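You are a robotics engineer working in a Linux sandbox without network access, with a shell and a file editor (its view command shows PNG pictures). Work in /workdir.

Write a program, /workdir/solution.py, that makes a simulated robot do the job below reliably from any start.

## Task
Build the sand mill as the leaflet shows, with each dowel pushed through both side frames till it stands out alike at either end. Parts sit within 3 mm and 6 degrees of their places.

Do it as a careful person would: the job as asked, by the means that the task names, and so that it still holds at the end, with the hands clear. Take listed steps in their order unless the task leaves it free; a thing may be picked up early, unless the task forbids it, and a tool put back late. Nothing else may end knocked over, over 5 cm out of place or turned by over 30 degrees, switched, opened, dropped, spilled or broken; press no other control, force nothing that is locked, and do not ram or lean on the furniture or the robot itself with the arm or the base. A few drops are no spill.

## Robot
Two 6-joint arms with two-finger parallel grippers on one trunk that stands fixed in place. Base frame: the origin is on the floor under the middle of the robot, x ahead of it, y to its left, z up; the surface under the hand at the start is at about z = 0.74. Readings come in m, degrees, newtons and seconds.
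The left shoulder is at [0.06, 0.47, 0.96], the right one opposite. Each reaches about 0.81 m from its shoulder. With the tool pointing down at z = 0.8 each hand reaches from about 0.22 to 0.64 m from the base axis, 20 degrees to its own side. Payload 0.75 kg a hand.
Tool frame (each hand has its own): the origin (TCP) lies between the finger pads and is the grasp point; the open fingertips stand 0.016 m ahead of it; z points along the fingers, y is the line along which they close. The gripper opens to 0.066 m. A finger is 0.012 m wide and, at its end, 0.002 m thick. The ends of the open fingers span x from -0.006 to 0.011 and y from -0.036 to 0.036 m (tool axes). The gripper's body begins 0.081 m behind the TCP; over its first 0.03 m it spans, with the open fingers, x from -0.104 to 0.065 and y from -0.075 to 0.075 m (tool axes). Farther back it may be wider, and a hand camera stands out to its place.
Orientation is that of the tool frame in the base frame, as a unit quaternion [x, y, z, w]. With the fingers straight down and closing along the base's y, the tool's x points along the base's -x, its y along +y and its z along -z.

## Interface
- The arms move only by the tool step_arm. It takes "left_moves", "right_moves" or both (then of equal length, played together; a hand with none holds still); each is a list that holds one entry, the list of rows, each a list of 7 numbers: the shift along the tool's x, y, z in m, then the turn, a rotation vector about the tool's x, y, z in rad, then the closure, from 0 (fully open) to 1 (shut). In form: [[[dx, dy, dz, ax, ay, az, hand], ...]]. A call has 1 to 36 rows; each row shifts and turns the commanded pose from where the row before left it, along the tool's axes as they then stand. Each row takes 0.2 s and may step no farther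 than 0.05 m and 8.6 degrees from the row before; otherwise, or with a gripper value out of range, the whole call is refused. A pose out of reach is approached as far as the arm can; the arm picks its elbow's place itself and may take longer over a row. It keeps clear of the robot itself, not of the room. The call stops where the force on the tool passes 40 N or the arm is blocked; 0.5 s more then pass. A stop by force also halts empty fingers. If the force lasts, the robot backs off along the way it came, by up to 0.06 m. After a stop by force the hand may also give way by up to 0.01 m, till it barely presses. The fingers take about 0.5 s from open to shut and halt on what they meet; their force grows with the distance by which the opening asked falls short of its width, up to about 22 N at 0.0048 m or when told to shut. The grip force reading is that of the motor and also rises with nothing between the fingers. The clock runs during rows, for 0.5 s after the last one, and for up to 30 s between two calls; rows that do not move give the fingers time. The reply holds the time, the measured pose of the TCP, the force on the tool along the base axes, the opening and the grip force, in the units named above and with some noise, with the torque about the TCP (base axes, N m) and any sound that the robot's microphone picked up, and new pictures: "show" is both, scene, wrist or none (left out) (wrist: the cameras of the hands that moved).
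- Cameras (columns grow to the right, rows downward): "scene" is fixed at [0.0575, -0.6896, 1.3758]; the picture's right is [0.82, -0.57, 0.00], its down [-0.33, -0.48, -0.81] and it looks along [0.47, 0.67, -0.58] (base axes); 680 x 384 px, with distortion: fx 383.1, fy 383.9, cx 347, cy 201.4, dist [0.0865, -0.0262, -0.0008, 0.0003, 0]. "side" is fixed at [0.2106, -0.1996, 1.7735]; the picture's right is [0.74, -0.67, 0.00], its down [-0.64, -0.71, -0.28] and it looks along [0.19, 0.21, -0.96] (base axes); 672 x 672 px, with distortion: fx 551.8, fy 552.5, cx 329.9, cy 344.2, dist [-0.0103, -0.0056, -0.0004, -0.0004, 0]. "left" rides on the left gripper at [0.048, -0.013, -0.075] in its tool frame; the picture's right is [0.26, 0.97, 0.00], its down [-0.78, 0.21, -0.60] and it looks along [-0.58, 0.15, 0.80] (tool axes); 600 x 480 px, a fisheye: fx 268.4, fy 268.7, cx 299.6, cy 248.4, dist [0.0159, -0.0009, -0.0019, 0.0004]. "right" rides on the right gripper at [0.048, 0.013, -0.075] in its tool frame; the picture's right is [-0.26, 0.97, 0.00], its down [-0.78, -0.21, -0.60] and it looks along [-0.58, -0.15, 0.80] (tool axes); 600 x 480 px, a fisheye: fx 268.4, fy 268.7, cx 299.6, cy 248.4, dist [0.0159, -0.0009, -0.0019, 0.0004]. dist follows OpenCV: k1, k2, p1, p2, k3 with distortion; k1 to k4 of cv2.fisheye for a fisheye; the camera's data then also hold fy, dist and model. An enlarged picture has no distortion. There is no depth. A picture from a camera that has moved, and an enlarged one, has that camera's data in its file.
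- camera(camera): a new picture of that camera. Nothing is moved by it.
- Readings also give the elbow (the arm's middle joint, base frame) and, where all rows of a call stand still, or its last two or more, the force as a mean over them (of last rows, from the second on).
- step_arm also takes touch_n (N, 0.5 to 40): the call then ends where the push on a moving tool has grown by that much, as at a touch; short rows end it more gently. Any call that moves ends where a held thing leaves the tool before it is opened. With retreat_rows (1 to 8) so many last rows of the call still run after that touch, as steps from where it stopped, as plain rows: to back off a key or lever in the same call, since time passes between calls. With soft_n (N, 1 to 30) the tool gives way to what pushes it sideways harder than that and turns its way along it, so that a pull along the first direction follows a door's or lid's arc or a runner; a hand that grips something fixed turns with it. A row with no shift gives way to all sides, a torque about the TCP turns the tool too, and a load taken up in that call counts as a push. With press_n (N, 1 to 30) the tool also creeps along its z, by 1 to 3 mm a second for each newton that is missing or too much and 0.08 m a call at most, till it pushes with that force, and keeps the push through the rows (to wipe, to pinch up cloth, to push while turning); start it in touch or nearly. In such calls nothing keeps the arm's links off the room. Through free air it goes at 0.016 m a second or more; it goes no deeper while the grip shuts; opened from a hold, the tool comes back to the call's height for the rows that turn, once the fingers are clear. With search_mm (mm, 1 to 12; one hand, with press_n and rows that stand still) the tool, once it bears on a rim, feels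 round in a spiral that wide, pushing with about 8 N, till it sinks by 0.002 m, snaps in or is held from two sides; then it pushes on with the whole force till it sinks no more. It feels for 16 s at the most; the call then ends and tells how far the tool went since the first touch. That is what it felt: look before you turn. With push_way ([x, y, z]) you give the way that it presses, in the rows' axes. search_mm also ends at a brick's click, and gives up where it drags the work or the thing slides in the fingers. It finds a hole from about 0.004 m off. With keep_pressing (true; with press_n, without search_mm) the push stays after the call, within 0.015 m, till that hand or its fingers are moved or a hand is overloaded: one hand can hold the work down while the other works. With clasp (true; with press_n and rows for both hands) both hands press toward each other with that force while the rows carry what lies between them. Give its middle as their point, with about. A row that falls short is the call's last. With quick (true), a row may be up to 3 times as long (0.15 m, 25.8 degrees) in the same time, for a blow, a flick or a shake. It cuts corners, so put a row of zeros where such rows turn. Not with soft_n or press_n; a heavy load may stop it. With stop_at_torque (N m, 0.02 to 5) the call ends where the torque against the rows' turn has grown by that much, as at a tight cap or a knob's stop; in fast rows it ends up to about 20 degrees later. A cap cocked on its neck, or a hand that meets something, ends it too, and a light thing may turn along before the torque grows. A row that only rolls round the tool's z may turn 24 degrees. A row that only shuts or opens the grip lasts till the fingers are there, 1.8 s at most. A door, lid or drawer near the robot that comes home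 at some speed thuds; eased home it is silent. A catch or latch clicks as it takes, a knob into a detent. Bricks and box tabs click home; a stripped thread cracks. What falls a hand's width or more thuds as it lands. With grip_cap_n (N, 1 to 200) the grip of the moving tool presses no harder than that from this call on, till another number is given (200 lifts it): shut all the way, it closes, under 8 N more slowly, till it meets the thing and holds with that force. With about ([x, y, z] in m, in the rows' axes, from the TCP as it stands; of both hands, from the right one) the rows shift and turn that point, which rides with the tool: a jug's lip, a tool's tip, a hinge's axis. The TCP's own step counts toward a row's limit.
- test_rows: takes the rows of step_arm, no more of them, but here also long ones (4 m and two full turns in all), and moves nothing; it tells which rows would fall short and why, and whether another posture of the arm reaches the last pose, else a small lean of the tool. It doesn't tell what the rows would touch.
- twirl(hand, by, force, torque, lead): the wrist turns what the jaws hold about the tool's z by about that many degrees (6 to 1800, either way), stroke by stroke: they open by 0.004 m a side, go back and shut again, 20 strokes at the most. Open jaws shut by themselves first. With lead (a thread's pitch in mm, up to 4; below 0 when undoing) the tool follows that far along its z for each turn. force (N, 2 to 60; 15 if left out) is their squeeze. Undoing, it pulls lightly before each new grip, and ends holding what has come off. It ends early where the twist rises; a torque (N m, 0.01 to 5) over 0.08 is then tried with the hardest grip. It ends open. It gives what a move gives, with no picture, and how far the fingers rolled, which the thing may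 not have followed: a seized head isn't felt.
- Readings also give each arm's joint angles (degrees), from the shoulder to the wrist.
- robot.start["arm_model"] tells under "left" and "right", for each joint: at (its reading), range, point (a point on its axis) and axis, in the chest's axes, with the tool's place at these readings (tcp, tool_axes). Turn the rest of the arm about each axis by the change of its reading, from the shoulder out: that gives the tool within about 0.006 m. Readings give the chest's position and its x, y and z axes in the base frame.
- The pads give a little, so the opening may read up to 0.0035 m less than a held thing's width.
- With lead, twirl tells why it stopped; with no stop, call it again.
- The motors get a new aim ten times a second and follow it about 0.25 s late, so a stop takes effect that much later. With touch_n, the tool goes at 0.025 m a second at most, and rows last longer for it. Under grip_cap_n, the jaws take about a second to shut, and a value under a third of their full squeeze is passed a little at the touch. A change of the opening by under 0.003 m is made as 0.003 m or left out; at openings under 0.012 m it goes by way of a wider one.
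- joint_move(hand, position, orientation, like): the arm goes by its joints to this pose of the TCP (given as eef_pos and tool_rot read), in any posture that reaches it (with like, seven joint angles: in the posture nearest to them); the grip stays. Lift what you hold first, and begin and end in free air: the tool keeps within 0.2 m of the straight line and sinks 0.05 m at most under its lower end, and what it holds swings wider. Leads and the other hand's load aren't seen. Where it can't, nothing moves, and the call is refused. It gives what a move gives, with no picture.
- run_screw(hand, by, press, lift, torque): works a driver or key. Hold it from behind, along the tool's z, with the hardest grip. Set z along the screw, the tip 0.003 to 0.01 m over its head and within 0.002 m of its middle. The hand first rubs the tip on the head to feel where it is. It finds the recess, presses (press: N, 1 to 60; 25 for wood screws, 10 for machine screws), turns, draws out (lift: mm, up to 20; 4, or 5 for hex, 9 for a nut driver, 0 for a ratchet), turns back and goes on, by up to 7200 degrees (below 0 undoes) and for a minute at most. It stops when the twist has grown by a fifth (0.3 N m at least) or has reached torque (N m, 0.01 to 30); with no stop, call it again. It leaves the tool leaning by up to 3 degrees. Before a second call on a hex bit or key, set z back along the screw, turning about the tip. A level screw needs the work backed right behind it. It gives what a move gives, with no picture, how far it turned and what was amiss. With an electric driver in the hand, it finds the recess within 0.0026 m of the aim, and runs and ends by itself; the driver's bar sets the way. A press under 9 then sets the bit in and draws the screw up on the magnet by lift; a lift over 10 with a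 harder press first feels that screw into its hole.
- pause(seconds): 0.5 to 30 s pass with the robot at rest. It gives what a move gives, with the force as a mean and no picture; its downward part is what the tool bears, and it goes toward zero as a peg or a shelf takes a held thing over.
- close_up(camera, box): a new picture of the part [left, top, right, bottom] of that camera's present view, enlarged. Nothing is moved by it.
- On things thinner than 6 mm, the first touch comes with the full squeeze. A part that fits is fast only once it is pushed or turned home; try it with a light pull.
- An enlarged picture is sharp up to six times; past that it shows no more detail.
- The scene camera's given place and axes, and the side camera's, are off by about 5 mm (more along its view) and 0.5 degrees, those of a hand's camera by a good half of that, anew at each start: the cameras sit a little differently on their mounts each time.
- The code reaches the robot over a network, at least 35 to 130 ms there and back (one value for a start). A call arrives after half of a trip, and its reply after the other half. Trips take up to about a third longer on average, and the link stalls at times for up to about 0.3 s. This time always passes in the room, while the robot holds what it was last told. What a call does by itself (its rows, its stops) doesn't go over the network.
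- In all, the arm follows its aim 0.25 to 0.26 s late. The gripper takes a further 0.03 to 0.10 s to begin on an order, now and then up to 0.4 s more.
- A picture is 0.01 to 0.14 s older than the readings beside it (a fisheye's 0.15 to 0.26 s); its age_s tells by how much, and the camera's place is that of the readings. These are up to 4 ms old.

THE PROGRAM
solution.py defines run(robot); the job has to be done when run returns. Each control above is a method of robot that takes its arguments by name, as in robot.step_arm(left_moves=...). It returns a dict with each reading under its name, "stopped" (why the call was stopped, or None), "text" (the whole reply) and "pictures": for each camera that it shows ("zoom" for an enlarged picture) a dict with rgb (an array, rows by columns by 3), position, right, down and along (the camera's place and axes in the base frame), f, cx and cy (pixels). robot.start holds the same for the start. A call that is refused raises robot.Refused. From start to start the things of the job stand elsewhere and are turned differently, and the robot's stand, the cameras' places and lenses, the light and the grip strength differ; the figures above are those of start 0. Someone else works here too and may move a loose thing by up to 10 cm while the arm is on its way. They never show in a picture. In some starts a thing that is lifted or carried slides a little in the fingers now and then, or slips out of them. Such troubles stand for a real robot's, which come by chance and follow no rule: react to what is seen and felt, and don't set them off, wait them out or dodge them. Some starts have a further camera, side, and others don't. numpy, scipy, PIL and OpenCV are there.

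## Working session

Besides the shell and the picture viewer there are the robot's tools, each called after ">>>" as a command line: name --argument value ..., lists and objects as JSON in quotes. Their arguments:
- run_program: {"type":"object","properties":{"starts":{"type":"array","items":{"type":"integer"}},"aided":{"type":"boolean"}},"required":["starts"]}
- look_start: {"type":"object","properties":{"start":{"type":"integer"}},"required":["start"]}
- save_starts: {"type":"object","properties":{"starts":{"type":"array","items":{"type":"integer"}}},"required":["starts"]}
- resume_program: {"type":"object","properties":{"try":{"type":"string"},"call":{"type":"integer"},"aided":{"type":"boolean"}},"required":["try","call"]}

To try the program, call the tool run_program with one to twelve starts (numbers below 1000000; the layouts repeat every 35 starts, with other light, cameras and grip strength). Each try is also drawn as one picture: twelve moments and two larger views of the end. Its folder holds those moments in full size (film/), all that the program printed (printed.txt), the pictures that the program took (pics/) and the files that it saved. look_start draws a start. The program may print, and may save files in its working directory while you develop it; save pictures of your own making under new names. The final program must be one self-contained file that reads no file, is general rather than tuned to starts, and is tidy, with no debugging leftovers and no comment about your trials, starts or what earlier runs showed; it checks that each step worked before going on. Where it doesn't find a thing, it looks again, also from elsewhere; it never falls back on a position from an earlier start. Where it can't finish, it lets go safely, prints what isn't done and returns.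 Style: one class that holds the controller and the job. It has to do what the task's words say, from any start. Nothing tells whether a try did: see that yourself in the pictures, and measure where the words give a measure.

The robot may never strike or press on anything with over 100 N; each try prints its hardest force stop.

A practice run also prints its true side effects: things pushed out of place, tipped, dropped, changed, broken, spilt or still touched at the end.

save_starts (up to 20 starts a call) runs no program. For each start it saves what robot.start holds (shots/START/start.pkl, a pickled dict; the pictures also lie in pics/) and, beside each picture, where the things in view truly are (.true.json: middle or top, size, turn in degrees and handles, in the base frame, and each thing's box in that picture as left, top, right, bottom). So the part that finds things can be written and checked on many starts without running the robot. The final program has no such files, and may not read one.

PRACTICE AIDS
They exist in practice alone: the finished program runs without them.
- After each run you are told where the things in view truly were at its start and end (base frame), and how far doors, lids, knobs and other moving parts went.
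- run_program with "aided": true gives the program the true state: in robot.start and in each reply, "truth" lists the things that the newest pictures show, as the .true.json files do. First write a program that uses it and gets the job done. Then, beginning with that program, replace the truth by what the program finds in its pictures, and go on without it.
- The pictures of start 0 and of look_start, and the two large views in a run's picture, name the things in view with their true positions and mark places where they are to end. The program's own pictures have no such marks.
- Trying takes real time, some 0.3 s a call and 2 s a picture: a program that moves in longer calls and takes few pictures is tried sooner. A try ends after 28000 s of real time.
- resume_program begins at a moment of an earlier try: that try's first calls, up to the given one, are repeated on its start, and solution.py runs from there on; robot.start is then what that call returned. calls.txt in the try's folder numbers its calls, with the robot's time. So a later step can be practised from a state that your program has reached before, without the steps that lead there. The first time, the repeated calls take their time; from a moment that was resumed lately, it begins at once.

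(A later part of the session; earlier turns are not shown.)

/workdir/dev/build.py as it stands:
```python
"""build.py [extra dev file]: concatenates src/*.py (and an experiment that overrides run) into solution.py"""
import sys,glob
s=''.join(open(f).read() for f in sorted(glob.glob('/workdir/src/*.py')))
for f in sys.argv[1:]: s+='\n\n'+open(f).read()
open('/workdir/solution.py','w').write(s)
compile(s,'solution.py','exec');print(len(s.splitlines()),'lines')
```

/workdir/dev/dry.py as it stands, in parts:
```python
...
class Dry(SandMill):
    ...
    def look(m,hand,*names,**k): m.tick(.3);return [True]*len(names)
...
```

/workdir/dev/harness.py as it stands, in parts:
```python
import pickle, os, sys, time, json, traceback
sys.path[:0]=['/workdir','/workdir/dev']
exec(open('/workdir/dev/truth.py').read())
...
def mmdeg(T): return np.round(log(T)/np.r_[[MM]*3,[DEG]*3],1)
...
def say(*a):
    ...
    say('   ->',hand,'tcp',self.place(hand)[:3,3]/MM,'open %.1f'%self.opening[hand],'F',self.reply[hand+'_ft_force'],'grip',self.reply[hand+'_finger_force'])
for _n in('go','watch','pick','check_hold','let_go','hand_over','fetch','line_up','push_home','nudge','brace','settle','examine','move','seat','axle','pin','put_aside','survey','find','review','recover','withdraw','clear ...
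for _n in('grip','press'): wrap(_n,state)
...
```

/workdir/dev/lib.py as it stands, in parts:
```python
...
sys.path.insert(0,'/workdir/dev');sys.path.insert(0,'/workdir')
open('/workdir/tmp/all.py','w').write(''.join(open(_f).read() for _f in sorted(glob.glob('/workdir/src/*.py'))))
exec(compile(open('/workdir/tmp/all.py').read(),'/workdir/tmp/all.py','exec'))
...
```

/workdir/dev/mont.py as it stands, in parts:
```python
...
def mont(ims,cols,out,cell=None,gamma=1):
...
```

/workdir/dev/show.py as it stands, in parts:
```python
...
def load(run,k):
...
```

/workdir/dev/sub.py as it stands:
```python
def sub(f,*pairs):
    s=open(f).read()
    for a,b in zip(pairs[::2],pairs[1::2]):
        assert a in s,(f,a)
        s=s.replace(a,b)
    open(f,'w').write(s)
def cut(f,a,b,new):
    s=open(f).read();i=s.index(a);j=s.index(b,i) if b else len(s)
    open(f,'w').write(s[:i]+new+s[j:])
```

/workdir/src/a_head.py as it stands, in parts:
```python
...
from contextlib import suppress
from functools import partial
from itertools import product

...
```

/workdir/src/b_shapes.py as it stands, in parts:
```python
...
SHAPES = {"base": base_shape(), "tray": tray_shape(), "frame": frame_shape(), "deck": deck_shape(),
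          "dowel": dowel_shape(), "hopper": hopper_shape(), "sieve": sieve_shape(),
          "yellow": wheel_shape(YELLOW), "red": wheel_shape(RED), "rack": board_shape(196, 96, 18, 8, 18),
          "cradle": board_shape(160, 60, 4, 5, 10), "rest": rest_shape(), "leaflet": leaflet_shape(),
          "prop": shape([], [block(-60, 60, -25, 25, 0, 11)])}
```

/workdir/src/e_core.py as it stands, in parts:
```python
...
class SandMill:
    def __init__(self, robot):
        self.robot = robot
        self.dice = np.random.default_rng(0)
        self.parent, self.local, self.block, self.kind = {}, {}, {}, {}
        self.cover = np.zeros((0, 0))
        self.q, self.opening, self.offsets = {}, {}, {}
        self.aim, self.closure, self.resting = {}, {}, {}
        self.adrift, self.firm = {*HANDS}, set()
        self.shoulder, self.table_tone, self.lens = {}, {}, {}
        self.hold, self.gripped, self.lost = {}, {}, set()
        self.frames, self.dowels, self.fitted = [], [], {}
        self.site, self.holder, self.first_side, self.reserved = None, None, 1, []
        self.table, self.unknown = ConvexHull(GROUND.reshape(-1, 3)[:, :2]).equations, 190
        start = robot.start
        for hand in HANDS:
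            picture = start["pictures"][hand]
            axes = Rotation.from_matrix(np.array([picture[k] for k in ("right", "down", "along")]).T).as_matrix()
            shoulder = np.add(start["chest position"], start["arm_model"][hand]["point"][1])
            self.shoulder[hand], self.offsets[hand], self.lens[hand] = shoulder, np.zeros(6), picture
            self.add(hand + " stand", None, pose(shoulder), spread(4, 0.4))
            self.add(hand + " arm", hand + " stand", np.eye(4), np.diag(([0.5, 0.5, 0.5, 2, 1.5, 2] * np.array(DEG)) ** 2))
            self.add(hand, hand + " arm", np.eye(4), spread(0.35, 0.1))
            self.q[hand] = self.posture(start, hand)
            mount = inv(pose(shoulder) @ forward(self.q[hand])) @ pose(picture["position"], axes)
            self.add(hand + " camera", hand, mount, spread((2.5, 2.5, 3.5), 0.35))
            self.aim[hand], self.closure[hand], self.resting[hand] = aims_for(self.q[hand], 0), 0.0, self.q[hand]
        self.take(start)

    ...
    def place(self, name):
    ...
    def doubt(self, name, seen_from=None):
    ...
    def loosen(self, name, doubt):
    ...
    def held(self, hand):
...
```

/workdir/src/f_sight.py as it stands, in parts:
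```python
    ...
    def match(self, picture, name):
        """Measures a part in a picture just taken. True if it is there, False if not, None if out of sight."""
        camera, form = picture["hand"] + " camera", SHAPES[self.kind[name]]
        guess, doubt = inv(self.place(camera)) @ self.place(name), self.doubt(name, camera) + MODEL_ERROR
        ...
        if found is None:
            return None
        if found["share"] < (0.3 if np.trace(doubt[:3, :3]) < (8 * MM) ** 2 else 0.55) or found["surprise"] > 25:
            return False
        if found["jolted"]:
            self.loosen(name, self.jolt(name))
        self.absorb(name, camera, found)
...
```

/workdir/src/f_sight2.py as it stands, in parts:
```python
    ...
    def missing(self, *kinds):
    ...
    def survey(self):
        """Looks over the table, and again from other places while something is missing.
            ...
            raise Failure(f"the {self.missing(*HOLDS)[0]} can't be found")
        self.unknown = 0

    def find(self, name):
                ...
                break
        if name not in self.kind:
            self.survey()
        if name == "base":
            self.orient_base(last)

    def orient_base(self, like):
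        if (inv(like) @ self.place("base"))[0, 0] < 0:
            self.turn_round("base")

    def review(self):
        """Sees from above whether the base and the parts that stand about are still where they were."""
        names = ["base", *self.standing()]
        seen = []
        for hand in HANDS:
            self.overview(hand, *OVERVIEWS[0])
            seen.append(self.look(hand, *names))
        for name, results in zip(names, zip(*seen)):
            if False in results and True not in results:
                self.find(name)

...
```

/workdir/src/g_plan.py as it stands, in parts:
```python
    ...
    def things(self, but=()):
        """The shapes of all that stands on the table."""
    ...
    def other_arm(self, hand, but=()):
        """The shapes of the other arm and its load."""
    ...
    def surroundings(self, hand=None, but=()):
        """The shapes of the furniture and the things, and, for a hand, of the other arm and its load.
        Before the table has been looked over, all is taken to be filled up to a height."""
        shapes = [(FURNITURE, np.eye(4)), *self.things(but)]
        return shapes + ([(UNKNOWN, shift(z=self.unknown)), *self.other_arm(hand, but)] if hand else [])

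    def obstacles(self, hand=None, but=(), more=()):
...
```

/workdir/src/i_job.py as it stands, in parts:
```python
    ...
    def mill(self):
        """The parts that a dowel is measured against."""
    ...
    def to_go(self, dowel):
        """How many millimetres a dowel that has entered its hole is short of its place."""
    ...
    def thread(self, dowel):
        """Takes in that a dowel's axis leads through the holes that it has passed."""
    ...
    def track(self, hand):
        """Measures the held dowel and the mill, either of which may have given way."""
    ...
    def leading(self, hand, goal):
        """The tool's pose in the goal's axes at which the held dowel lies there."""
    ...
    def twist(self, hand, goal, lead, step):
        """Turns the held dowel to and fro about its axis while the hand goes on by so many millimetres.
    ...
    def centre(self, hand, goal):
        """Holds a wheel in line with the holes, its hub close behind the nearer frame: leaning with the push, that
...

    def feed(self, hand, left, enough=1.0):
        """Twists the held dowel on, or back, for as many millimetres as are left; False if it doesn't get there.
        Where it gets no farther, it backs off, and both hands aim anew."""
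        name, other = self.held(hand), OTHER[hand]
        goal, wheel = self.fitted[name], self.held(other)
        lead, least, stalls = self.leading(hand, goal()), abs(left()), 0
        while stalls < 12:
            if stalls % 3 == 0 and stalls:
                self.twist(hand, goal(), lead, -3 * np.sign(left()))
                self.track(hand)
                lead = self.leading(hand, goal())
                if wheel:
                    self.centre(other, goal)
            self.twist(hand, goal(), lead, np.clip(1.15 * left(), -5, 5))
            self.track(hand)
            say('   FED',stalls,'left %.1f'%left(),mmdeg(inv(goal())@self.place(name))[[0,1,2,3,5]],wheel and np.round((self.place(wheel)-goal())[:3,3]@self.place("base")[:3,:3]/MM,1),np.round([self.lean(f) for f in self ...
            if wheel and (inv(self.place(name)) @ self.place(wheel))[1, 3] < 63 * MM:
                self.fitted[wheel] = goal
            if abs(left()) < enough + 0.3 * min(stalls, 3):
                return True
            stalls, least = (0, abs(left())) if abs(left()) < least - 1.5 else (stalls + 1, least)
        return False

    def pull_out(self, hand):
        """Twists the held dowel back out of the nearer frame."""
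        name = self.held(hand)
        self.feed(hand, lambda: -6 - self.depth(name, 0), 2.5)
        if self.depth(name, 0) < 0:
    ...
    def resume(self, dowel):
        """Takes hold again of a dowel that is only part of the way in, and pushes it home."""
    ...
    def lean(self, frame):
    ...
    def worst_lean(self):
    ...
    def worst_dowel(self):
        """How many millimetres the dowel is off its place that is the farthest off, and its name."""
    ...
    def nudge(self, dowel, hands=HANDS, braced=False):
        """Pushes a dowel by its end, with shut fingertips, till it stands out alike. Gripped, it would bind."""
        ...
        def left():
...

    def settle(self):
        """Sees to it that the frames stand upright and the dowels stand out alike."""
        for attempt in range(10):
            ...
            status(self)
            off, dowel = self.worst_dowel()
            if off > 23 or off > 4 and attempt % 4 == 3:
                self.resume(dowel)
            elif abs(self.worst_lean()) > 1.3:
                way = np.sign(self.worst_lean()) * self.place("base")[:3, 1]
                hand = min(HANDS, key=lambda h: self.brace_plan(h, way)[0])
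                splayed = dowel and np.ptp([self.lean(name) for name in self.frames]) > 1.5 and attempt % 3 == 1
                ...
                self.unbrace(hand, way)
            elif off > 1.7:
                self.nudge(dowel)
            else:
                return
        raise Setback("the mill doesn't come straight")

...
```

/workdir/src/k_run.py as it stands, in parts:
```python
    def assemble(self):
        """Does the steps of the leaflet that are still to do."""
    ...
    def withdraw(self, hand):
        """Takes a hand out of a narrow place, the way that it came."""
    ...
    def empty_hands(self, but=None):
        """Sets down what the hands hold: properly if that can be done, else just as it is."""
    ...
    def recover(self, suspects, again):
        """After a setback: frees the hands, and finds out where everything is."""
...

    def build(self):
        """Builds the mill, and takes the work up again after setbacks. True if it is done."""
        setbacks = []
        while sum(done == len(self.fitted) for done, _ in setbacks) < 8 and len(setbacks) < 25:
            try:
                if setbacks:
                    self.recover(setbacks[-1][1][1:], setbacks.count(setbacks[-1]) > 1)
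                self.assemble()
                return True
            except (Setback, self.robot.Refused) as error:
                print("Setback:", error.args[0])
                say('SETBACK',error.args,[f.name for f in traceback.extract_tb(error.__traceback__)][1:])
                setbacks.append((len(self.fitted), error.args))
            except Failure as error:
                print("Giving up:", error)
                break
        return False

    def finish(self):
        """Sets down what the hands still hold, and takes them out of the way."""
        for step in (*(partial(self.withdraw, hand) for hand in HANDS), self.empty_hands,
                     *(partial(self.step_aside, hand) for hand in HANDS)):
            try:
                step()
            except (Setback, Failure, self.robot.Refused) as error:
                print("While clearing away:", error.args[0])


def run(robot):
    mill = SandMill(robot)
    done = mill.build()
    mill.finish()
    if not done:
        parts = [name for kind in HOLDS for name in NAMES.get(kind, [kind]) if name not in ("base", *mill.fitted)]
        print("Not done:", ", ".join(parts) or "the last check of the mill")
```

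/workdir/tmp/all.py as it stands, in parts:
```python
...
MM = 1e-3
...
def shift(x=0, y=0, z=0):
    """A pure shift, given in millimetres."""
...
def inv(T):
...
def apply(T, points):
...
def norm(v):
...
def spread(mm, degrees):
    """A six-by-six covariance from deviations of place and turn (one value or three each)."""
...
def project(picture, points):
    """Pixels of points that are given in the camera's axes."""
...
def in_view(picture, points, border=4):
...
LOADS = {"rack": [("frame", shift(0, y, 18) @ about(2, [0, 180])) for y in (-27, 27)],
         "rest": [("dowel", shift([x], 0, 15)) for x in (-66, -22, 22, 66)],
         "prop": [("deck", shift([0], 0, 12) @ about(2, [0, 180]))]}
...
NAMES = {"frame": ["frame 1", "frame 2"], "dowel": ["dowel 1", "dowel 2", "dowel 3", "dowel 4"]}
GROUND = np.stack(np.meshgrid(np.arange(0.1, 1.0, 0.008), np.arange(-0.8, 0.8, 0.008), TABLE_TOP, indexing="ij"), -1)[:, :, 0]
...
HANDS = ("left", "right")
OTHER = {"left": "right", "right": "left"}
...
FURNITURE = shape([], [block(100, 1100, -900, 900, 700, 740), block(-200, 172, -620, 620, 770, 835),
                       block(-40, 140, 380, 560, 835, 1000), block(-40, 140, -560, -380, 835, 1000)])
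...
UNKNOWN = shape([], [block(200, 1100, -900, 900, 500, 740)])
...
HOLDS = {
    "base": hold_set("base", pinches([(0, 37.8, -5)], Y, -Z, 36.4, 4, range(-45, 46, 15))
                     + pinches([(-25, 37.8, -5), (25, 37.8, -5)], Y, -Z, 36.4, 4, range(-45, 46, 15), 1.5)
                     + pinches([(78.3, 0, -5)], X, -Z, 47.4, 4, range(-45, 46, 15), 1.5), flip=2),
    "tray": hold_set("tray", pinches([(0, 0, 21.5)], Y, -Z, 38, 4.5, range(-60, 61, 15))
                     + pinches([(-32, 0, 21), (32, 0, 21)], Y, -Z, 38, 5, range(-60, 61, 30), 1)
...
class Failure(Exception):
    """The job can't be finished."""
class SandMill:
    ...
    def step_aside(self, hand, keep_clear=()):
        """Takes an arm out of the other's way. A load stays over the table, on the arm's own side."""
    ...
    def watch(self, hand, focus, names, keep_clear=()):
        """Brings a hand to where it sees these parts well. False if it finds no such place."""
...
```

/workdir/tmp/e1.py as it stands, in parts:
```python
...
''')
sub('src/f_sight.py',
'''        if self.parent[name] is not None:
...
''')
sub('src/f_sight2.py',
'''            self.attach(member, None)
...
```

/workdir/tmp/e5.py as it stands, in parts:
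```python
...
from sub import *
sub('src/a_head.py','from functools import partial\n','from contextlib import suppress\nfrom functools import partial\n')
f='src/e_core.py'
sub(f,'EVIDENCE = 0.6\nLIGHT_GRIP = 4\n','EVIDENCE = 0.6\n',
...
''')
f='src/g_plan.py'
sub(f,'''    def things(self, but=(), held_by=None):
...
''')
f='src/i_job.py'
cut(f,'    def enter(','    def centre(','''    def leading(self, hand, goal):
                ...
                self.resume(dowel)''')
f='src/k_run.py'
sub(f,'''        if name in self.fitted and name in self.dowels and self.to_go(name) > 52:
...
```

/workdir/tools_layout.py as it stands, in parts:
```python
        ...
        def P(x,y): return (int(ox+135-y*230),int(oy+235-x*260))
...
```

```bash
cd /workdir && cat > tmp/e6.py <<'E'
import sys;sys.path.insert(0,'/workdir/dev')
from sub import *
import os;os.chdir('/workdir/src')
cut('i_job.py','    def feed(self','    def pull_out','''    def feed(self, hand, left, enough=1.0):
        """Twists the held dowel on, or back, for as many millimetres as are left; False if it doesn't get there.
        Where it lags, it backs off before it can drag the mill along, and both hands aim anew."""
        name, other, origin = self.held(hand), OTHER[hand], self.place("base")
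        goal, wheel = self.fitted[name], self.held(other)
        lead, least, stalls, lags = self.leading(hand, goal()), abs(left()), 0, 0
        while stalls < 12 and norm((self.place("base") - origin)[:3, 3]) < 15 * MM:
            if lags == 2:
                self.twist(hand, goal(), lead, -3 * np.sign(left()))
                self.adrift.update({*HANDS} - self.firm)
                self.track(hand)
                lead, lags = self.leading(hand, goal()), 0
                if wheel:
                    self.centre(other, goal)
            before, step = left(), np.clip(1.15 * left(), -5, 5)
            self.twist(hand, goal(), lead, step)
            self.track(hand)
            say('   FED',stalls,lags,'left %.1f'%left(),mmdeg(inv(goal())@self.place(name))[[0,1,2,3,5]],wheel and np.round((self.place(wheel)-goal())[:3,3]@self.place("base")[:3,:3]/MM,1),np.round([self.lean(f) for f in self.frames],1),mmdeg(self.place('base'))[[0,1,5]])
            if wheel and (inv(self.place(name)) @ self.place(wheel))[1, 3] < 63 * MM:
                self.fitted[wheel] = goal
            if abs(left()) < enough + 0.3 * min(stalls, 3):
                return True
            lags = lags + 1 if (before - left()) * step < 0.45 * step ** 2 else 0
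            stalls, least = (0, abs(left())) if abs(left()) < least - 1.5 else (stalls + 1, least)
        return False

''')
sub('f_sight.py','''        if found["share"] < (0.3 if np.trace(doubt[:3, :3]) < (8 * MM) ** 2 else 0.55) or found["surprise"] > 25:
            return False
''','''        if found["share"] < (0.3 if np.trace(doubt[:3, :3]) < (8 * MM) ** 2 else 0.55):
            return False
        if found["surprise"] > 25:
            if name in self.fitted or found["share"] < 0.7 or found["weakest"] < 0.35 or found["count"] < 100:
                return False
            self.loosen(name, spread(3, 3))
''')
sub('g_plan.py','''        Before the table has been looked over, all is taken to be filled up to a height."""
        shapes = [(FURNITURE, np.eye(4)), *self.things(but)]
        return shapes + ([(UNKNOWN, shift(z=self.unknown)), *self.other_arm(hand, but)] if hand else [])
''','''        While something is still to be found, the table is taken to be filled up to its height."""
        shapes = [(FURNITURE, np.eye(4)), *self.things(but)]
        height = 190 if self.missing("frame") or not self.surveyed else 60 * bool(self.missing(*HOLDS))
        return shapes + ([(UNKNOWN, shift(z=height)), *self.other_arm(hand, but)] if hand else [])
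''')
sub('e_core.py','''        self.table, self.unknown = ConvexHull(GROUND.reshape(-1, 3)[:, :2]).equations, 190''','''        self.table, self.surveyed = ConvexHull(GROUND.reshape(-1, 3)[:, :2]).equations, False''')
sub('f_sight2.py','self.unknown = 0','self.surveyed = True',
'''        if name not in self.kind:
            self.survey()
        if name == "base":
            self.orient_base(last)
''','''        if name not in self.kind:
            self.survey_anew(kind, last)
        if name == "base":
            self.orient_base(last)

    def survey_anew(self, kind, last):
        """Surveys the table for a part. The holder that it was in is looked for again too, with all its load."""
        def near(name, T):
            return name not in self.fitted and self.parent[name] is None and norm((self.place(name) - T)[:2, 3]) < 0.08

        holders = [name for name, load in LOADS.items() if load[0][0] == kind and name in self.kind and near(name, last)]
        for holder in holders:
            self.kind = {name: other for name, other in self.kind.items()
                         if not (other in (holder, kind) and near(name, self.place(holder)))}
        try:
            self.survey()
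        finally:
            self.kind.update(zip(holders, holders))
''')
sub('i_job.py','''            off, dowel = self.worst_dowel()
            if off > 23 or off > 4 and attempt % 4 == 3:
                self.resume(dowel)
            elif abs(self.worst_lean()) > 1.3:
''','''            off, dowel = self.worst_dowel()
            allowed = 2.0 if "hopper" in self.fitted or attempt > 4 else 1.4
            if off > 23 or off > 4 and attempt % 4 == 3:
                self.resume(dowel)
            elif abs(self.worst_lean()) > (0.9 if "deck" in self.fitted and attempt < 3 else 1.3):
''','''            elif off > 1.7:
                self.nudge(dowel)
            else:
                return
''','''            elif off < allowed:
                return
            elif self.gauge(dowel) > allowed:
                self.nudge(dowel)
''','''    def settle(self):
''','''    def gauge(self, dowel):
        """Measures from close by how many millimetres a dowel is off its place."""
        self.loosen(dowel, spread((0.2, 2, 0.2), 0.2))
        for hand in HANDS:
            self.watch(hand, self.place(dowel)[:3, 3], ["base", dowel])
            self.look(hand, *self.mill(), dowel, close=True)
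            self.thread(dowel)
        return abs(self.to_go(dowel))

    def settle(self):
''')
E
python3 tmp/e6.py && grep -n "unknown" src/*.py dev/*.py | head; sed -i "s/'take_up','check_seat'/'take_up','gauge','survey_anew','check_seat'/" dev/harness.py; cat dev/dry.py | head -80
```

```text
dev/dry.py:25:        m.table=ConvexHull([(x,y) for x in(x0,.95) for y in(y0,y1)]).equations;m.unknown=0
dev/x_drop.py:3:    m,tag=begin(robot);truth_init(m);m.unknown=0;m.table=ConvexHull([[.22,-.6],[.22,.6],[.9,.6],[.9,-.6]]).equations
dev/x_stiff.py:4:    m.unknown=60
"""dry.py LAYOUT.. : the whole job with perfect arms and eyes; env DROP=p drops loads at random"""
import os,sys,traceback,collections
LINES=[]
def say(*a): LINES.append(' '.join(map(str,a)))
exec(open('/workdir/dev/lib.py').read())
np.set_printoptions(precision=1,suppress=True)
def status(m): pass
DROP=float(os.environ.get('DROP',0))
class Robot(FakeRobot):
    class Refused(Exception): pass
    def pause(s,seconds): return None
class Dry(SandMill):
    def init(m,s):
        m.N=collections.Counter();m.rng=np.random.default_rng(s);m.notes=[];m.width={};n={};m.truth={}
        P=true_parts(layout_things(s%35));kinds=[k for k,_ in P]
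        if 'rack' not in kinds:
            F=[T for k,T in P if k=='frame'];P.append(('rack',pose(np.r_[(F[0]+F[1])[:2,3]/2,.74],F[0][:3,:3])))
        if 'prop' not in kinds: P.append(('prop',dict(P)['deck']@shift(z=-12)))
        for kind,T in P:
            n[kind]=n.get(kind,0)+1
            if kind=='red': kind=WHEELS[(n[kind]+s)%2]
            m.add(kind+(f' {n[kind]}' if kind in NAMES else ''),None,T,spread(.5,.5),kind)
        pts=np.vstack([apply(m.place(k),SHAPES[m.kind[k]]['points']) for k in m.kind])
        x0=min(.25,pts[:,0].min()-.015);y0=min(-.58,pts[:,1].min()-.03);y1=max(.58,pts[:,1].max()+.03)
        m.table=ConvexHull([(x,y) for x in(x0,.95) for y in(y0,y1)]).equations;m.unknown=0
        m.add('leaflet',None,shift(pts[:,0].max()/MM+30,m.rng.uniform(-100,100),750),spread(1,1),'leaflet')
        m.reply={h+k:0 for h in HANDS for k in('_ft_force',)}
        for h in HANDS: m.put(h,PARKED[h])
    def put(m,h,q): m.q[h]=q;m.local[h+' arm']=forward(q)
    def take(m,reply):
        if not hasattr(m,'N'): SandMill.take(m,reply)
    def tick(m,t):
        m.N['t']+=t
        for h in HANDS:
            if m.held(h): m.N['laden']+=t
    def follow(m,hand,path,speed=1.,free=True,stay=False):
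        path=np.vstack([m.q[hand],path]);t=pace(path,speed)[-1]*.2+1.4;m.tick(t);name=m.held(hand)
        if name:
            m.N['risk']+=m.load_risk(hand,path).mean()*t
            c=apply(m.tool(hand,path)@m.local[name],SHAPES[m.kind[name]]['points'].mean(0))
            if not within(m.table,c,0).all(): m.notes.append('off:'+name)
            if t>1.9 and m.rng.random()<DROP and m.N['drops']<5 and 'travel' in [f.name for f in traceback.extract_stack()]:
                k=m.rng.integers(len(path));m.put(hand,path[k]);m.drop(hand,name,c[k])
        m.put(hand,path[-1]);m.resting[hand]=path[-1]
    def drop(m,hand,name,c):
        kind=m.kind[name];ways=RESTING[kind][kind in('frame','deck','dowel'):];ways=ways[:1 if kind=='base' else None]
        i=m.rng.integers(len(ways));m.N['drops']+=1;m.notes.append(f'DROP {name}/{i}')
        for k in range(500):
            T=pose(np.r_[c[:2]+m.rng.normal(0,.02+k*.001,2),TABLE_TOP])@about(2,m.rng.uniform(0,360))@ways[i][0];P=apply(T,SHAPES[kind]['points'])
            if box_gaps(P,boxes_of(m.things([name]))).min()>.004 and within(m.table,P,.01).all(): break
        m.truth[name]=T;say('dropped at',name,mmdeg(T),T[2,:3]);m.opening[hand]=0;raise Setback('the arm stopped: left')
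    def find(m,name):
        m.tick(20);m.local[name]=m.truth.pop(name,m.local[name])
    def play(m,h,T): m.put(h,m.joints(h,T[-1]))
    def set_opening(m,hand,opening,rows=2):
        m.tick(.7+.2*rows)
        if opening is not None:
            m.closure[hand]=float(np.clip(1-opening/66,0,1));m.opening[hand]=max(min(opening,66),m.width.get(hand,0)-1 if sys._getframe(1).f_code.co_name=='grip' else 0)
    def grip(m,hand,name,hold,*a):
        m.width[hand]=HOLDS[m.kind[name]]['width'][hold];say('grip',hand,name,hold);m.N['grips']+=1
        if HOLDS[m.kind[name]]['cost'][hold]>=2: m.notes.append(f'{name}#{hold}')
        if m.parent[name] in HANDS: m.notes.append(f'>{name[:2]}{m.place(name)[2,3]/MM-740:.0f}')
        SandMill.grip(m,hand,name,hold,*a)
    def put_aside(m,name,taker=None): m.notes.append('aside:'+name);SandMill.put_aside(m,name,taker)
    def move(m,name,*a):
        if name=='base': m.notes.append('BASE')
        SandMill.move(m,name,*a);m.local[name][2,3]+=.001
    def enter(m,h,g):
        SandMill.enter(m,h,g);m.notes.append(f'e{m.q[OTHER[h]][2]/DEG:.0f}/{m.q[h][2]/DEG:.0f}')
    def stand_firm(m,*a): pass
    def press(m,*a): pass
    def look(m,hand,*names,**k): m.tick(.3);return [True]*len(names)
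    def vagueness(m,name): return 0
    def jostled(m,*a): pass
    def loosen(m,*a): pass
    def learn(m,*a): pass
    def let_go(m,hand,parent,*a,**k):
        name=m.held(hand);SandMill.let_go(m,hand,parent,*a,**k)
        if parent and m.kind[name] not in('dowel',*WHEELS):
            off=log(m.local[name]);m.local[name]=exp(off)
```

```bash
cd /workdir && export OMP_NUM_THREADS=1 OPENBLAS_NUM_THREADS=1; sed -i 's/m.unknown=0/m.surveyed=True/' dev/dry.py && (DROP=0.02 python3 dev/dry.py 3 2>&1 | cut -c1-300 | tail -3); cat > dev/x_anew.py <<'E'
exec(open('/workdir/dev/x_all.py').read())
_seat=SandMill.seat
class Stop(Exception): pass
def seat(self,name,*a):
    _seat(self,name,*a)
    if name==self.frames[0]:
        for n in (self.frames[1],'dowel 2','deck'):
            before={k:self.place(k) for k in self.kind}
            last=self.place(n);self.kind.pop(n);self.survey_anew(n.split()[0],last)
            print(n,'t',SPY.t,'kinds',len(before),len(self.kind),[(k,round(min(norm((self.place(k)-T)[:3,3]) for j,T in before.items() if j.split()[0]==k.split()[0])/MM,1)) for k in self.kind if k.split()[0] in (n.split()[0],*LOADS)])
        raise Failure('test over')
SandMill.seat=seat
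E
python3 dev/build.py dev/x_anew.py
```

```text
3 ok r [363 -75  -1] t1056 laden779 risk890 cpu31 aside:yellow frame 1#8 >do171 DROP dowel 1/0 !!arm stopped: left@3 >do73 >do177 e72/103 >do109 e81/113 >do78 e77/91 >do146 e64/120
2812 lines
```

>>> run_program --starts '[76,78]'

```text
start 76: the program ran to its end; ended at 418 s after 222 calls; force stops 0; side effects: none; picture: runs/057_start76/film.png
truly, at the start (base frame, m): mill base middle [0.5, 0.088, 0.749], turned 107.0 degrees; catch tray middle [0.313, 0.239, 0.753], turned -115.0 degrees; side frame middle [0.607, 0.371, 0.836], turned -78.0 degrees; side frame middle [0.554, 0.36, 0.836], turned -78.0 degrees; paddle wheel middle [0.317, -0.018, 0.768], turned -79.0 degrees; paddle wheel middle [0.426, -0.404, 0.768], turned -94.0 degrees; dowel middle [0.324, -0.142, 0.755], turned -76.0 degrees; dowel middle [0.334, -0.185, 0.755], turned -76.0 degrees; dowel middle [0.344, -0.228, 0.755], turned -76.0 degrees; dowel middle [0.355, -0.271, 0.755], turned -76.0 degrees; top deck middle [0.572, -0.27, 0.755], turned -99.0 degrees; sand hopper middle [0.433, 0.353, 0.762], turned 166.0 degrees; sand sieve middle [0.355, 0.108, 0.75], turned 77.0 degrees; dowel rest middle [0.339, -0.206, 0.748], turned -76.0 degrees; frame rack middle [0.581, 0.366, 0.749], turned -78.0 degrees; wheel cradle middle [0.455, -0.22, 0.745], turned -90.0 degrees
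truly, at the end (base frame, m): mill base middle [0.368, -0.043, 0.749], turned 0.0 degrees; catch tray middle [0.369, -0.043, 0.759], turned -180.0 degrees; side frame middle [0.606, 0.371, 0.836], turned -78.0 degrees; side frame middle [0.368, -0.018, 0.836], turned 0.0 degrees; paddle wheel middle [0.339, -0.498, 0.769], turned -120.0 degrees; paddle wheel middle [0.426, -0.404, 0.768], turned -94.0 degrees; dowel middle [0.324, -0.142, 0.755], turned -76.0 degrees; dowel middle [0.334, -0.185, 0.755], turned -76.0 degrees; dowel middle [0.344, -0.228, 0.755], turned -76.0 degrees; dowel middle [0.355, -0.271, 0.755], turned -76.0 degrees; top deck middle [0.572, -0.27, 0.755], turned -99.0 degrees; sand hopper middle [0.433, 0.353, 0.762], turned 166.0 degrees; sand sieve middle [0.355, 0.108, 0.75], turned 77.0 degrees
frame 2 t 338.9 kinds 18 18 [('prop', np.float64(0.2)), ('frame 1', np.float64(0.4)), ('rest', np.float64(0.1)), ('rack', np.float64(0.8)), ('frame 2', np.float64(3.4))]
dowel 2 t 375.9 kinds 18 18 [('prop', np.float64(0.4)), ('rack', np.float64(0.2)), ('rest', np.float64(0.6)), ('dowel 1', np.float64(0.8)), ('dowel 2', np.float64(0.1)), ('dowel 3', np.float64(0.7)), ('dowel 4', np.float64(0.6))]
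deck t 410.8 kinds 18 18 [('rack', np.float64(0.1)), ('rest', np.float64(0.1)), ('prop', np.float64(0.2)), ('deck', np.float64(0.2))]
Giving up: test over
NOT DONE ['tray', 'frame 1'] t 417.5 calls 222 cpu 62.12450249

start 78: the program ran to its end; ended at 333 s after 189 calls; force stops 0; side effects: none; picture: runs/057_start78/film.png
truly, at the start (base frame, m): mill base middle [0.416, 0.056, 0.749], turned 137.0 degrees; catch tray middle [0.62, 0.07, 0.753], turned -5.0 degrees; side frame middle [0.567, 0.285, 0.836], turned -90.0 degrees; side frame middle [0.513, 0.285, 0.836], turned -90.0 degrees; paddle wheel middle [0.528, -0.335, 0.768], turned -73.0 degrees; paddle wheel middle [0.521, -0.138, 0.768], turned -39.0 degrees; dowel middle [0.339, -0.229, 0.755], turned -82.0 degrees; dowel middle [0.345, -0.273, 0.755], turned -82.0 degrees; dowel middle [0.352, -0.316, 0.755], turned -82.0 degrees; dowel middle [0.358, -0.36, 0.755], turned -82.0 degrees; top deck middle [0.616, -0.286, 0.755], turned -91.0 degrees; sand hopper middle [0.748, 0.259, 0.762], turned -22.0 degrees; sand sieve middle [0.434, 0.235, 0.75], turned -18.0 degrees; frame rack middle [0.54, 0.285, 0.749], turned -90.0 degrees; dowel rest middle [0.348, -0.294, 0.748], turned -82.0 degrees; wheel cradle middle [0.455, -0.27, 0.745], turned -90.0 degrees
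truly, at the end (base frame, m): mill base middle [0.373, -0.041, 0.749], turned 15.0 degrees; catch tray middle [0.373, -0.041, 0.759], turned 15.0 degrees; side frame middle [0.567, 0.285, 0.836], turned -90.0 degrees; side frame middle [0.367, -0.017, 0.836], turned -165.0 degrees; paddle wheel middle [0.528, -0.335, 0.768], turned -73.0 degrees; paddle wheel middle [0.521, -0.138, 0.768], turned -39.0 degrees; dowel middle [0.339, -0.229, 0.755], turned -82.0 degrees; dowel middle [0.345, -0.273, 0.755], turned -82.0 degrees; dowel middle [0.352, -0.316, 0.755], turned -82.0 degrees; dowel middle [0.358, -0.36, 0.755], turned -82.0 degrees; top deck middle [0.616, -0.286, 0.755], turned -91.0 degrees; sand hopper middle [0.748, 0.259, 0.762], turned -22.0 degrees; sand sieve middle [0.434, 0.235, 0.75], turned -18.0 degrees
frame 2 t 253.9 kinds 18 18 [('prop', np.float64(0.1)), ('frame 1', np.float64(0.2)), ('rest', np.float64(0.1)), ('rack', np.float64(0.7)), ('frame 2', np.float64(0.8))]
dowel 2 t 289.7 kinds 18 18 [('prop', np.float64(0.2)), ('rack', np.float64(0.1)), ('rest', np.float64(3.4)), ('dowel 1', np.float64(1.3)), ('dowel 2', np.float64(2.4)), ('dowel 3', np.float64(3.5)), ('dowel 4', np.float64(4.1))]
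deck t 326.8 kinds 18 18 [('rack', np.float64(0.0)), ('rest', np.float64(0.1)), ('prop', np.float64(0.6)), ('deck', np.float64(0.5))]
Giving up: test over
NOT DONE ['tray', 'frame 1'] t 332.9 calls 189 cpu 58.30813057
```

```bash
cd /workdir && export OMP_NUM_THREADS=1 OPENBLAS_NUM_THREADS=1; ls runs | tr '\n' ' '; grep -n "leaflet" src/b_shapes.py; cat dev/mont.py | head -30; df -h /workdir | tail -1
```

```text
015_start0 015_start1 015_start10 015_start11 015_start2 015_start3 015_start4 015_start5 015_start6 015_start7 015_start8 015_start9 030_start3 030_start43 035_start38 035_start73 036_start0 036_start3 036_start32 036_start9 037_start32 038_start103 038_start31 038_start60 039_start36 039_start37 039_start39 039_start40 039_start41 039_start42 039_start44 039_start45 040_start47 040_start48 040_start49 040_start50 040_start51 040_start52 041_start53 041_start54 041_start55 041_start56 041_start57 041_start58 042_start61 042_start62 042_start63 042_start64 042_start65 042_start66 042_start67 042_start68 043_start67 044_start67 045_start67 046_start67 047_start67 048_start67 049_start67 050_start67 051_start67 052_start67 053_start67 054_start69 054_start70 054_start71 054_start72 054_start74 054_start75 054_start76 054_start77 055_start2 056_start2 057_start76 057_start78 211:def leaflet_shape():
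221:          "cradle": board_shape(160, 60, 4, 5, 10), "rest": rest_shape(), "leaflet": leaflet_shape(),
import sys,cv2,numpy as np,glob
def mont(ims,cols,out,cell=None,gamma=1):
    ims=[cv2.imread(i) if isinstance(i,str) else i for i in ims]
    if cell: ims=[cv2.resize(i,None,fx=cell/max(i.shape[:2]),fy=cell/max(i.shape[:2]),interpolation=cv2.INTER_AREA if cell<max(i.shape[:2]) else cv2.INTER_CUBIC) for i in ims]
    h=max(i.shape[0] for i in ims);w=max(i.shape[1] for i in ims)
    W=np.zeros((h*-(-len(ims)//cols),w*cols,3),np.uint8)
    for k,i in enumerate(ims): W[k//cols*h:k//cols*h+i.shape[0],k%cols*w:k%cols*w+i.shape[1]]=i
    if gamma!=1: W=(255*(W/255.)**gamma).astype(np.uint8)
    cv2.imwrite(out,W)
def rundir(a):
    n,*s=a.split(':');return glob.glob(f'/workdir/runs/{int(n):03d}_start{s[0] if s else "*"}')[0]
if __name__=='__main__':
    run=rundir(sys.argv[1])
    al=[f for f in sorted(glob.glob(f'{run}/pics/*.png')) if '/000_' not in f];fs=[al[int(n)] for n in sys.argv[2].split(',')]
    mont(fs,int(sys.argv[3]),'/workdir/tmp/a.png',int(sys.argv[4]) if len(sys.argv)>4 else None,float(sys.argv[5]) if len(sys.argv)>5 else 1)
/dev/vda        252G   11G   71G  14% /
```

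```bash
cd /workdir && export OMP_NUM_THREADS=1 OPENBLAS_NUM_THREADS=1; sed -n 211,218p src/b_shapes.py; cat > tmp/s12.py <<'E'
def say(*a): pass
exec(open('/workdir/dev/lib.py').read())
import os
out=[];names=[]
for d in sorted(glob.glob('runs/039_*')+glob.glob('runs/04[012]_*')+glob.glob('runs/054_*')):
    fs=sorted(glob.glob(d+'/state_*survey.pkl'),key=lambda f:int(f.split('state_')[1].split('_')[0]))
    if not fs or not os.path.exists(d+'/pics.pkl'): continue
    D=pickle.load(open(fs[0],'rb'))[0]
    if 'leaflet' not in D['kind']: print(d,'no leaflet');continue
    L=D['local']['leaflet'];P=pickle.load(open(d+'/pics.pkl','rb'))
    al=[f for f in sorted(glob.glob(f'{d}/pics/*.png')) if '/000_' not in f]
    C=SHAPES['leaflet']['points'];lo,hi=C.min(0),C.max(0)
    u,v=np.meshgrid(np.linspace(1,0,300),np.linspace(1,0,254))
    G=apply(L,np.stack([lo[0]+v*(hi[0]-lo[0]),lo[1]+u*(hi[1]-lo[1]),lo[2]+v*(hi[2]-lo[2])],-1).reshape(-1,3))
    best=None
    for k in list(P)[:8]:
        p=dict(P[k],rgb=cv2.imread(al[k-1]));g=apply(inv(p['eye']),G);sc=in_view(p,g).mean()-norm(g.mean(0))*0.3
        if best is None or sc>best[0]: best=(sc,p,g)
    px=project(best[1],best[2]).reshape(254,300,2).astype(np.float32)
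    im=cv2.remap(best[1]['rgb'],px,None,cv2.INTER_CUBIC).astype(float);im=np.clip(im/np.percentile(im,80,axis=(0,1))*235,0,255).astype(np.uint8)
    out.append(im);names.append(d[5:])
print(len(out),names)
mont(out,7,'/workdir/tmp/a.png',220)
E
python3 tmp/s12.py
```

```text
def leaflet_shape():
    rows = cut_edges(outline(0, 350, -206.5, 206.5), [(0, 1)], 1, WHITE, WHITE, width=20, gap=12)
    return shape(rows, [block(0, 350, -206, 206, -30, 0)], stand=about(1, -43))


WHEELS = ("yellow", "red")
HOLES = {"low axle": (24, 54), "high axle": (-26, 94), "low pin": (74, 151.8), "high pin": (-74, 151.8)}
SHAPES = {"base": base_shape(), "tray": tray_shape(), "frame": frame_shape(), "deck": deck_shape(),
36 ['039_start36', '039_start37', '039_start39', '039_start40', '039_start41', '039_start42', '039_start44', '039_start45', '040_start47', '040_start48', '040_start49', '040_start50', '040_start51', '040_start52', '041_start53', '041_start54', '041_start55', '041_start56', '041_start57', '041_start58', '042_start61', '042_start62', '042_start63', '042_start64', '042_start65', '042_start66', '042_start67', '042_start68', '054_start69', '054_start70', '054_start71', '054_start72', '054_start74', '054_start75', '054_start76', '054_start77']
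```

View /workdir/tmp/a.png

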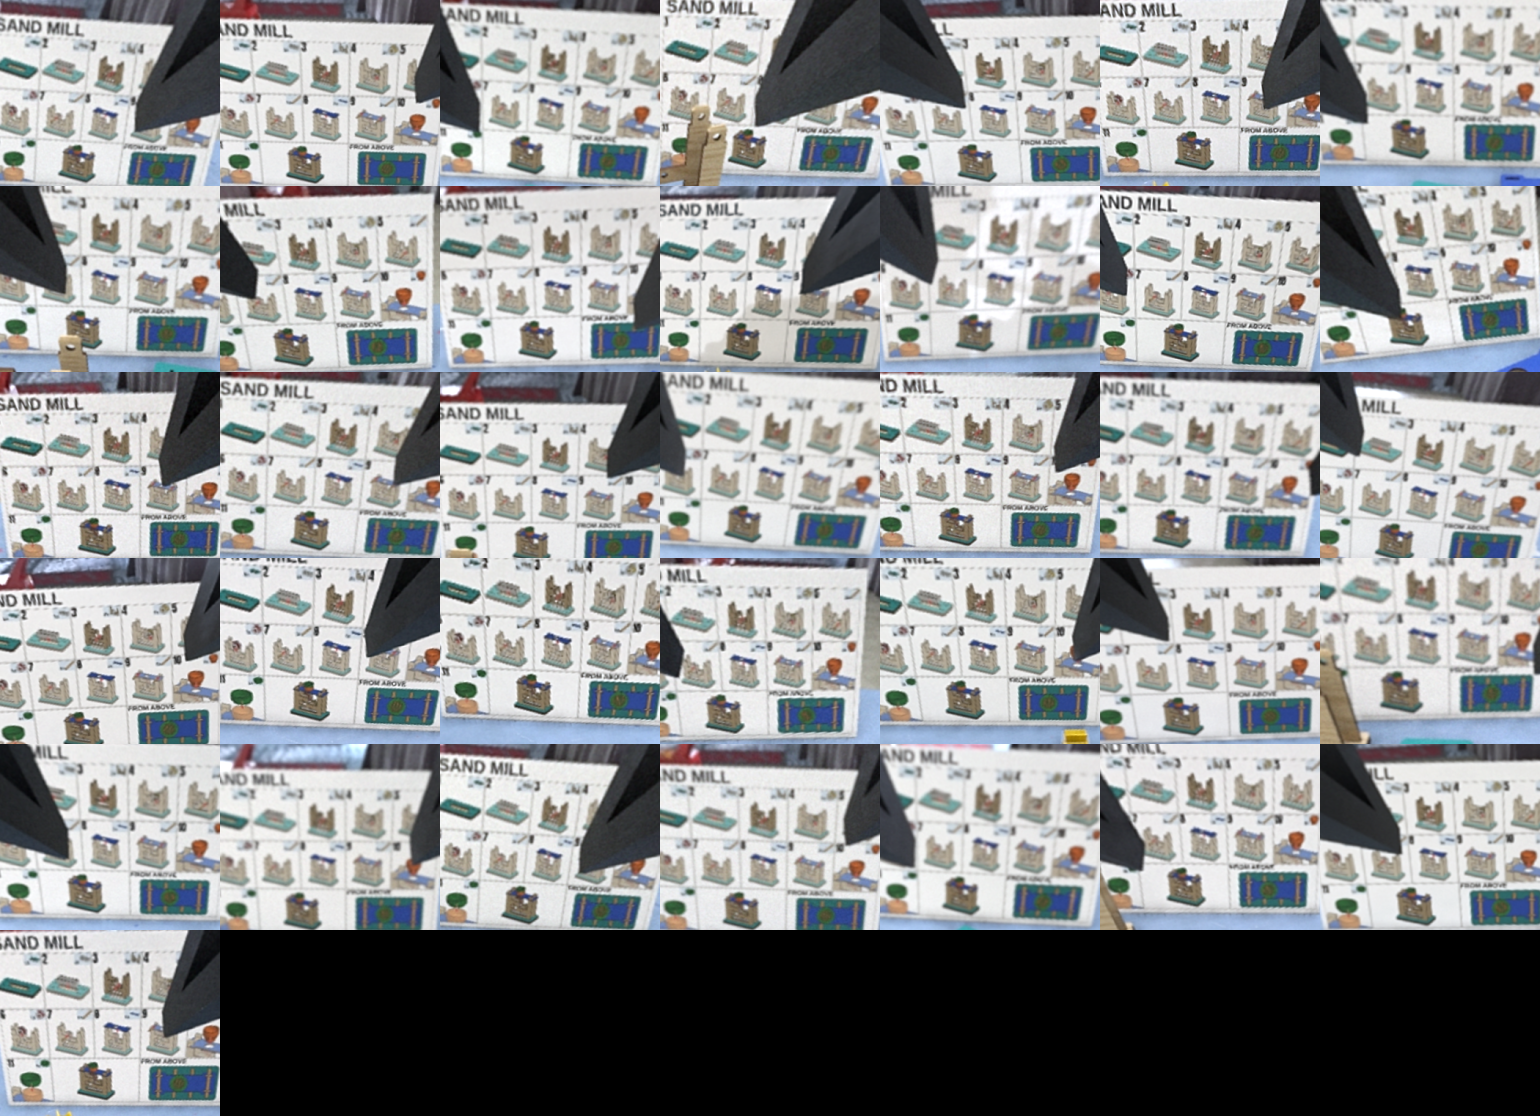

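```bash
cd /workdir && cat > tmp/e7.py <<'E'
import sys;sys.path.insert(0,'/workdir/dev')
from sub import *
import os;os.chdir('/workdir/src')
cut('k_run.py','    def build(self):',None,'''    def build(self):
        """Builds the mill, and takes the work up again after setbacks. True if it is done."""
        setbacks = []
        while sum(done == len(self.fitted) for done, _ in setbacks) < 8 and len(setbacks) < 25:
            try:
                if setbacks:
                    self.recover(setbacks[-1][1][1:], setbacks.count(setbacks[-1]) > 1)
                self.assemble()
                return True
            except Failure as error:
                print("Giving up:", error)
                break
            except Exception as error:
                setbacks.append((len(self.fitted), error.args if isinstance(error, Setback) else (repr(error),)))
                print("Setback:", setbacks[-1][1][0])
                say('SETBACK',error.args,[f.name for f in traceback.extract_tb(error.__traceback__)][1:],'' if isinstance(error,Setback) else 'BUG '+traceback.format_exc())
        return False

    def finish(self):
        """Sets down what the hands still hold, and takes them out of the way."""
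        for _ in range(3):
            try:
                for hand in HANDS:
                    self.withdraw(hand)
                self.empty_hands()
                for hand in HANDS:
                    self.step_aside(hand)
                return
            except Exception as error:
                print("While clearing away:", repr(error))

    def run(self):
        done = self.build()
        self.finish()
        if done:
            print("The sand mill is built.")
        else:
            parts = [name for kind in HOLDS for name in NAMES.get(kind, [kind]) if name not in ("base", *self.fitted)]
            print("Not done:", "fitting the " + ", ".join(parts) if parts else "the last check of the mill")


def run(robot):
    SandMill(robot).run()
''')
sub('a_head.py','from functools import partial\n','')
E
python3 tmp/e7.py; grep -n "partial" src/*.py; sed -n 20,60p src/k_run.py | grep -n "firm" 
```

```text
(no output)
```

```bash
cd /workdir && cat > tmp/e8.py <<'E'
import sys;sys.path.insert(0,'/workdir/dev')
from sub import *
import os;os.chdir('/workdir/src')
cut('k_run.py','    def finish(self):','    def run(self)','''    def finish(self):
        """Sets down what the hands still hold, and takes them out of the way. What fails is tried once more."""
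        self.firm = set()
        for step in (*(partial(self.withdraw, hand) for hand in HANDS), self.empty_hands,
                     *(partial(self.step_aside, hand) for hand in HANDS)):
            for _ in range(2):
                try:
                    step()
                    break
                except Exception as error:
                    print("While clearing away:", error)

''')
sub('a_head.py','from itertools','from functools import partial\nfrom itertools')
E
python3 tmp/e8.py; cp -r src src_bak_1800; python3 dev/build.py dev/x_all.py
```

```text
2825 lines
```

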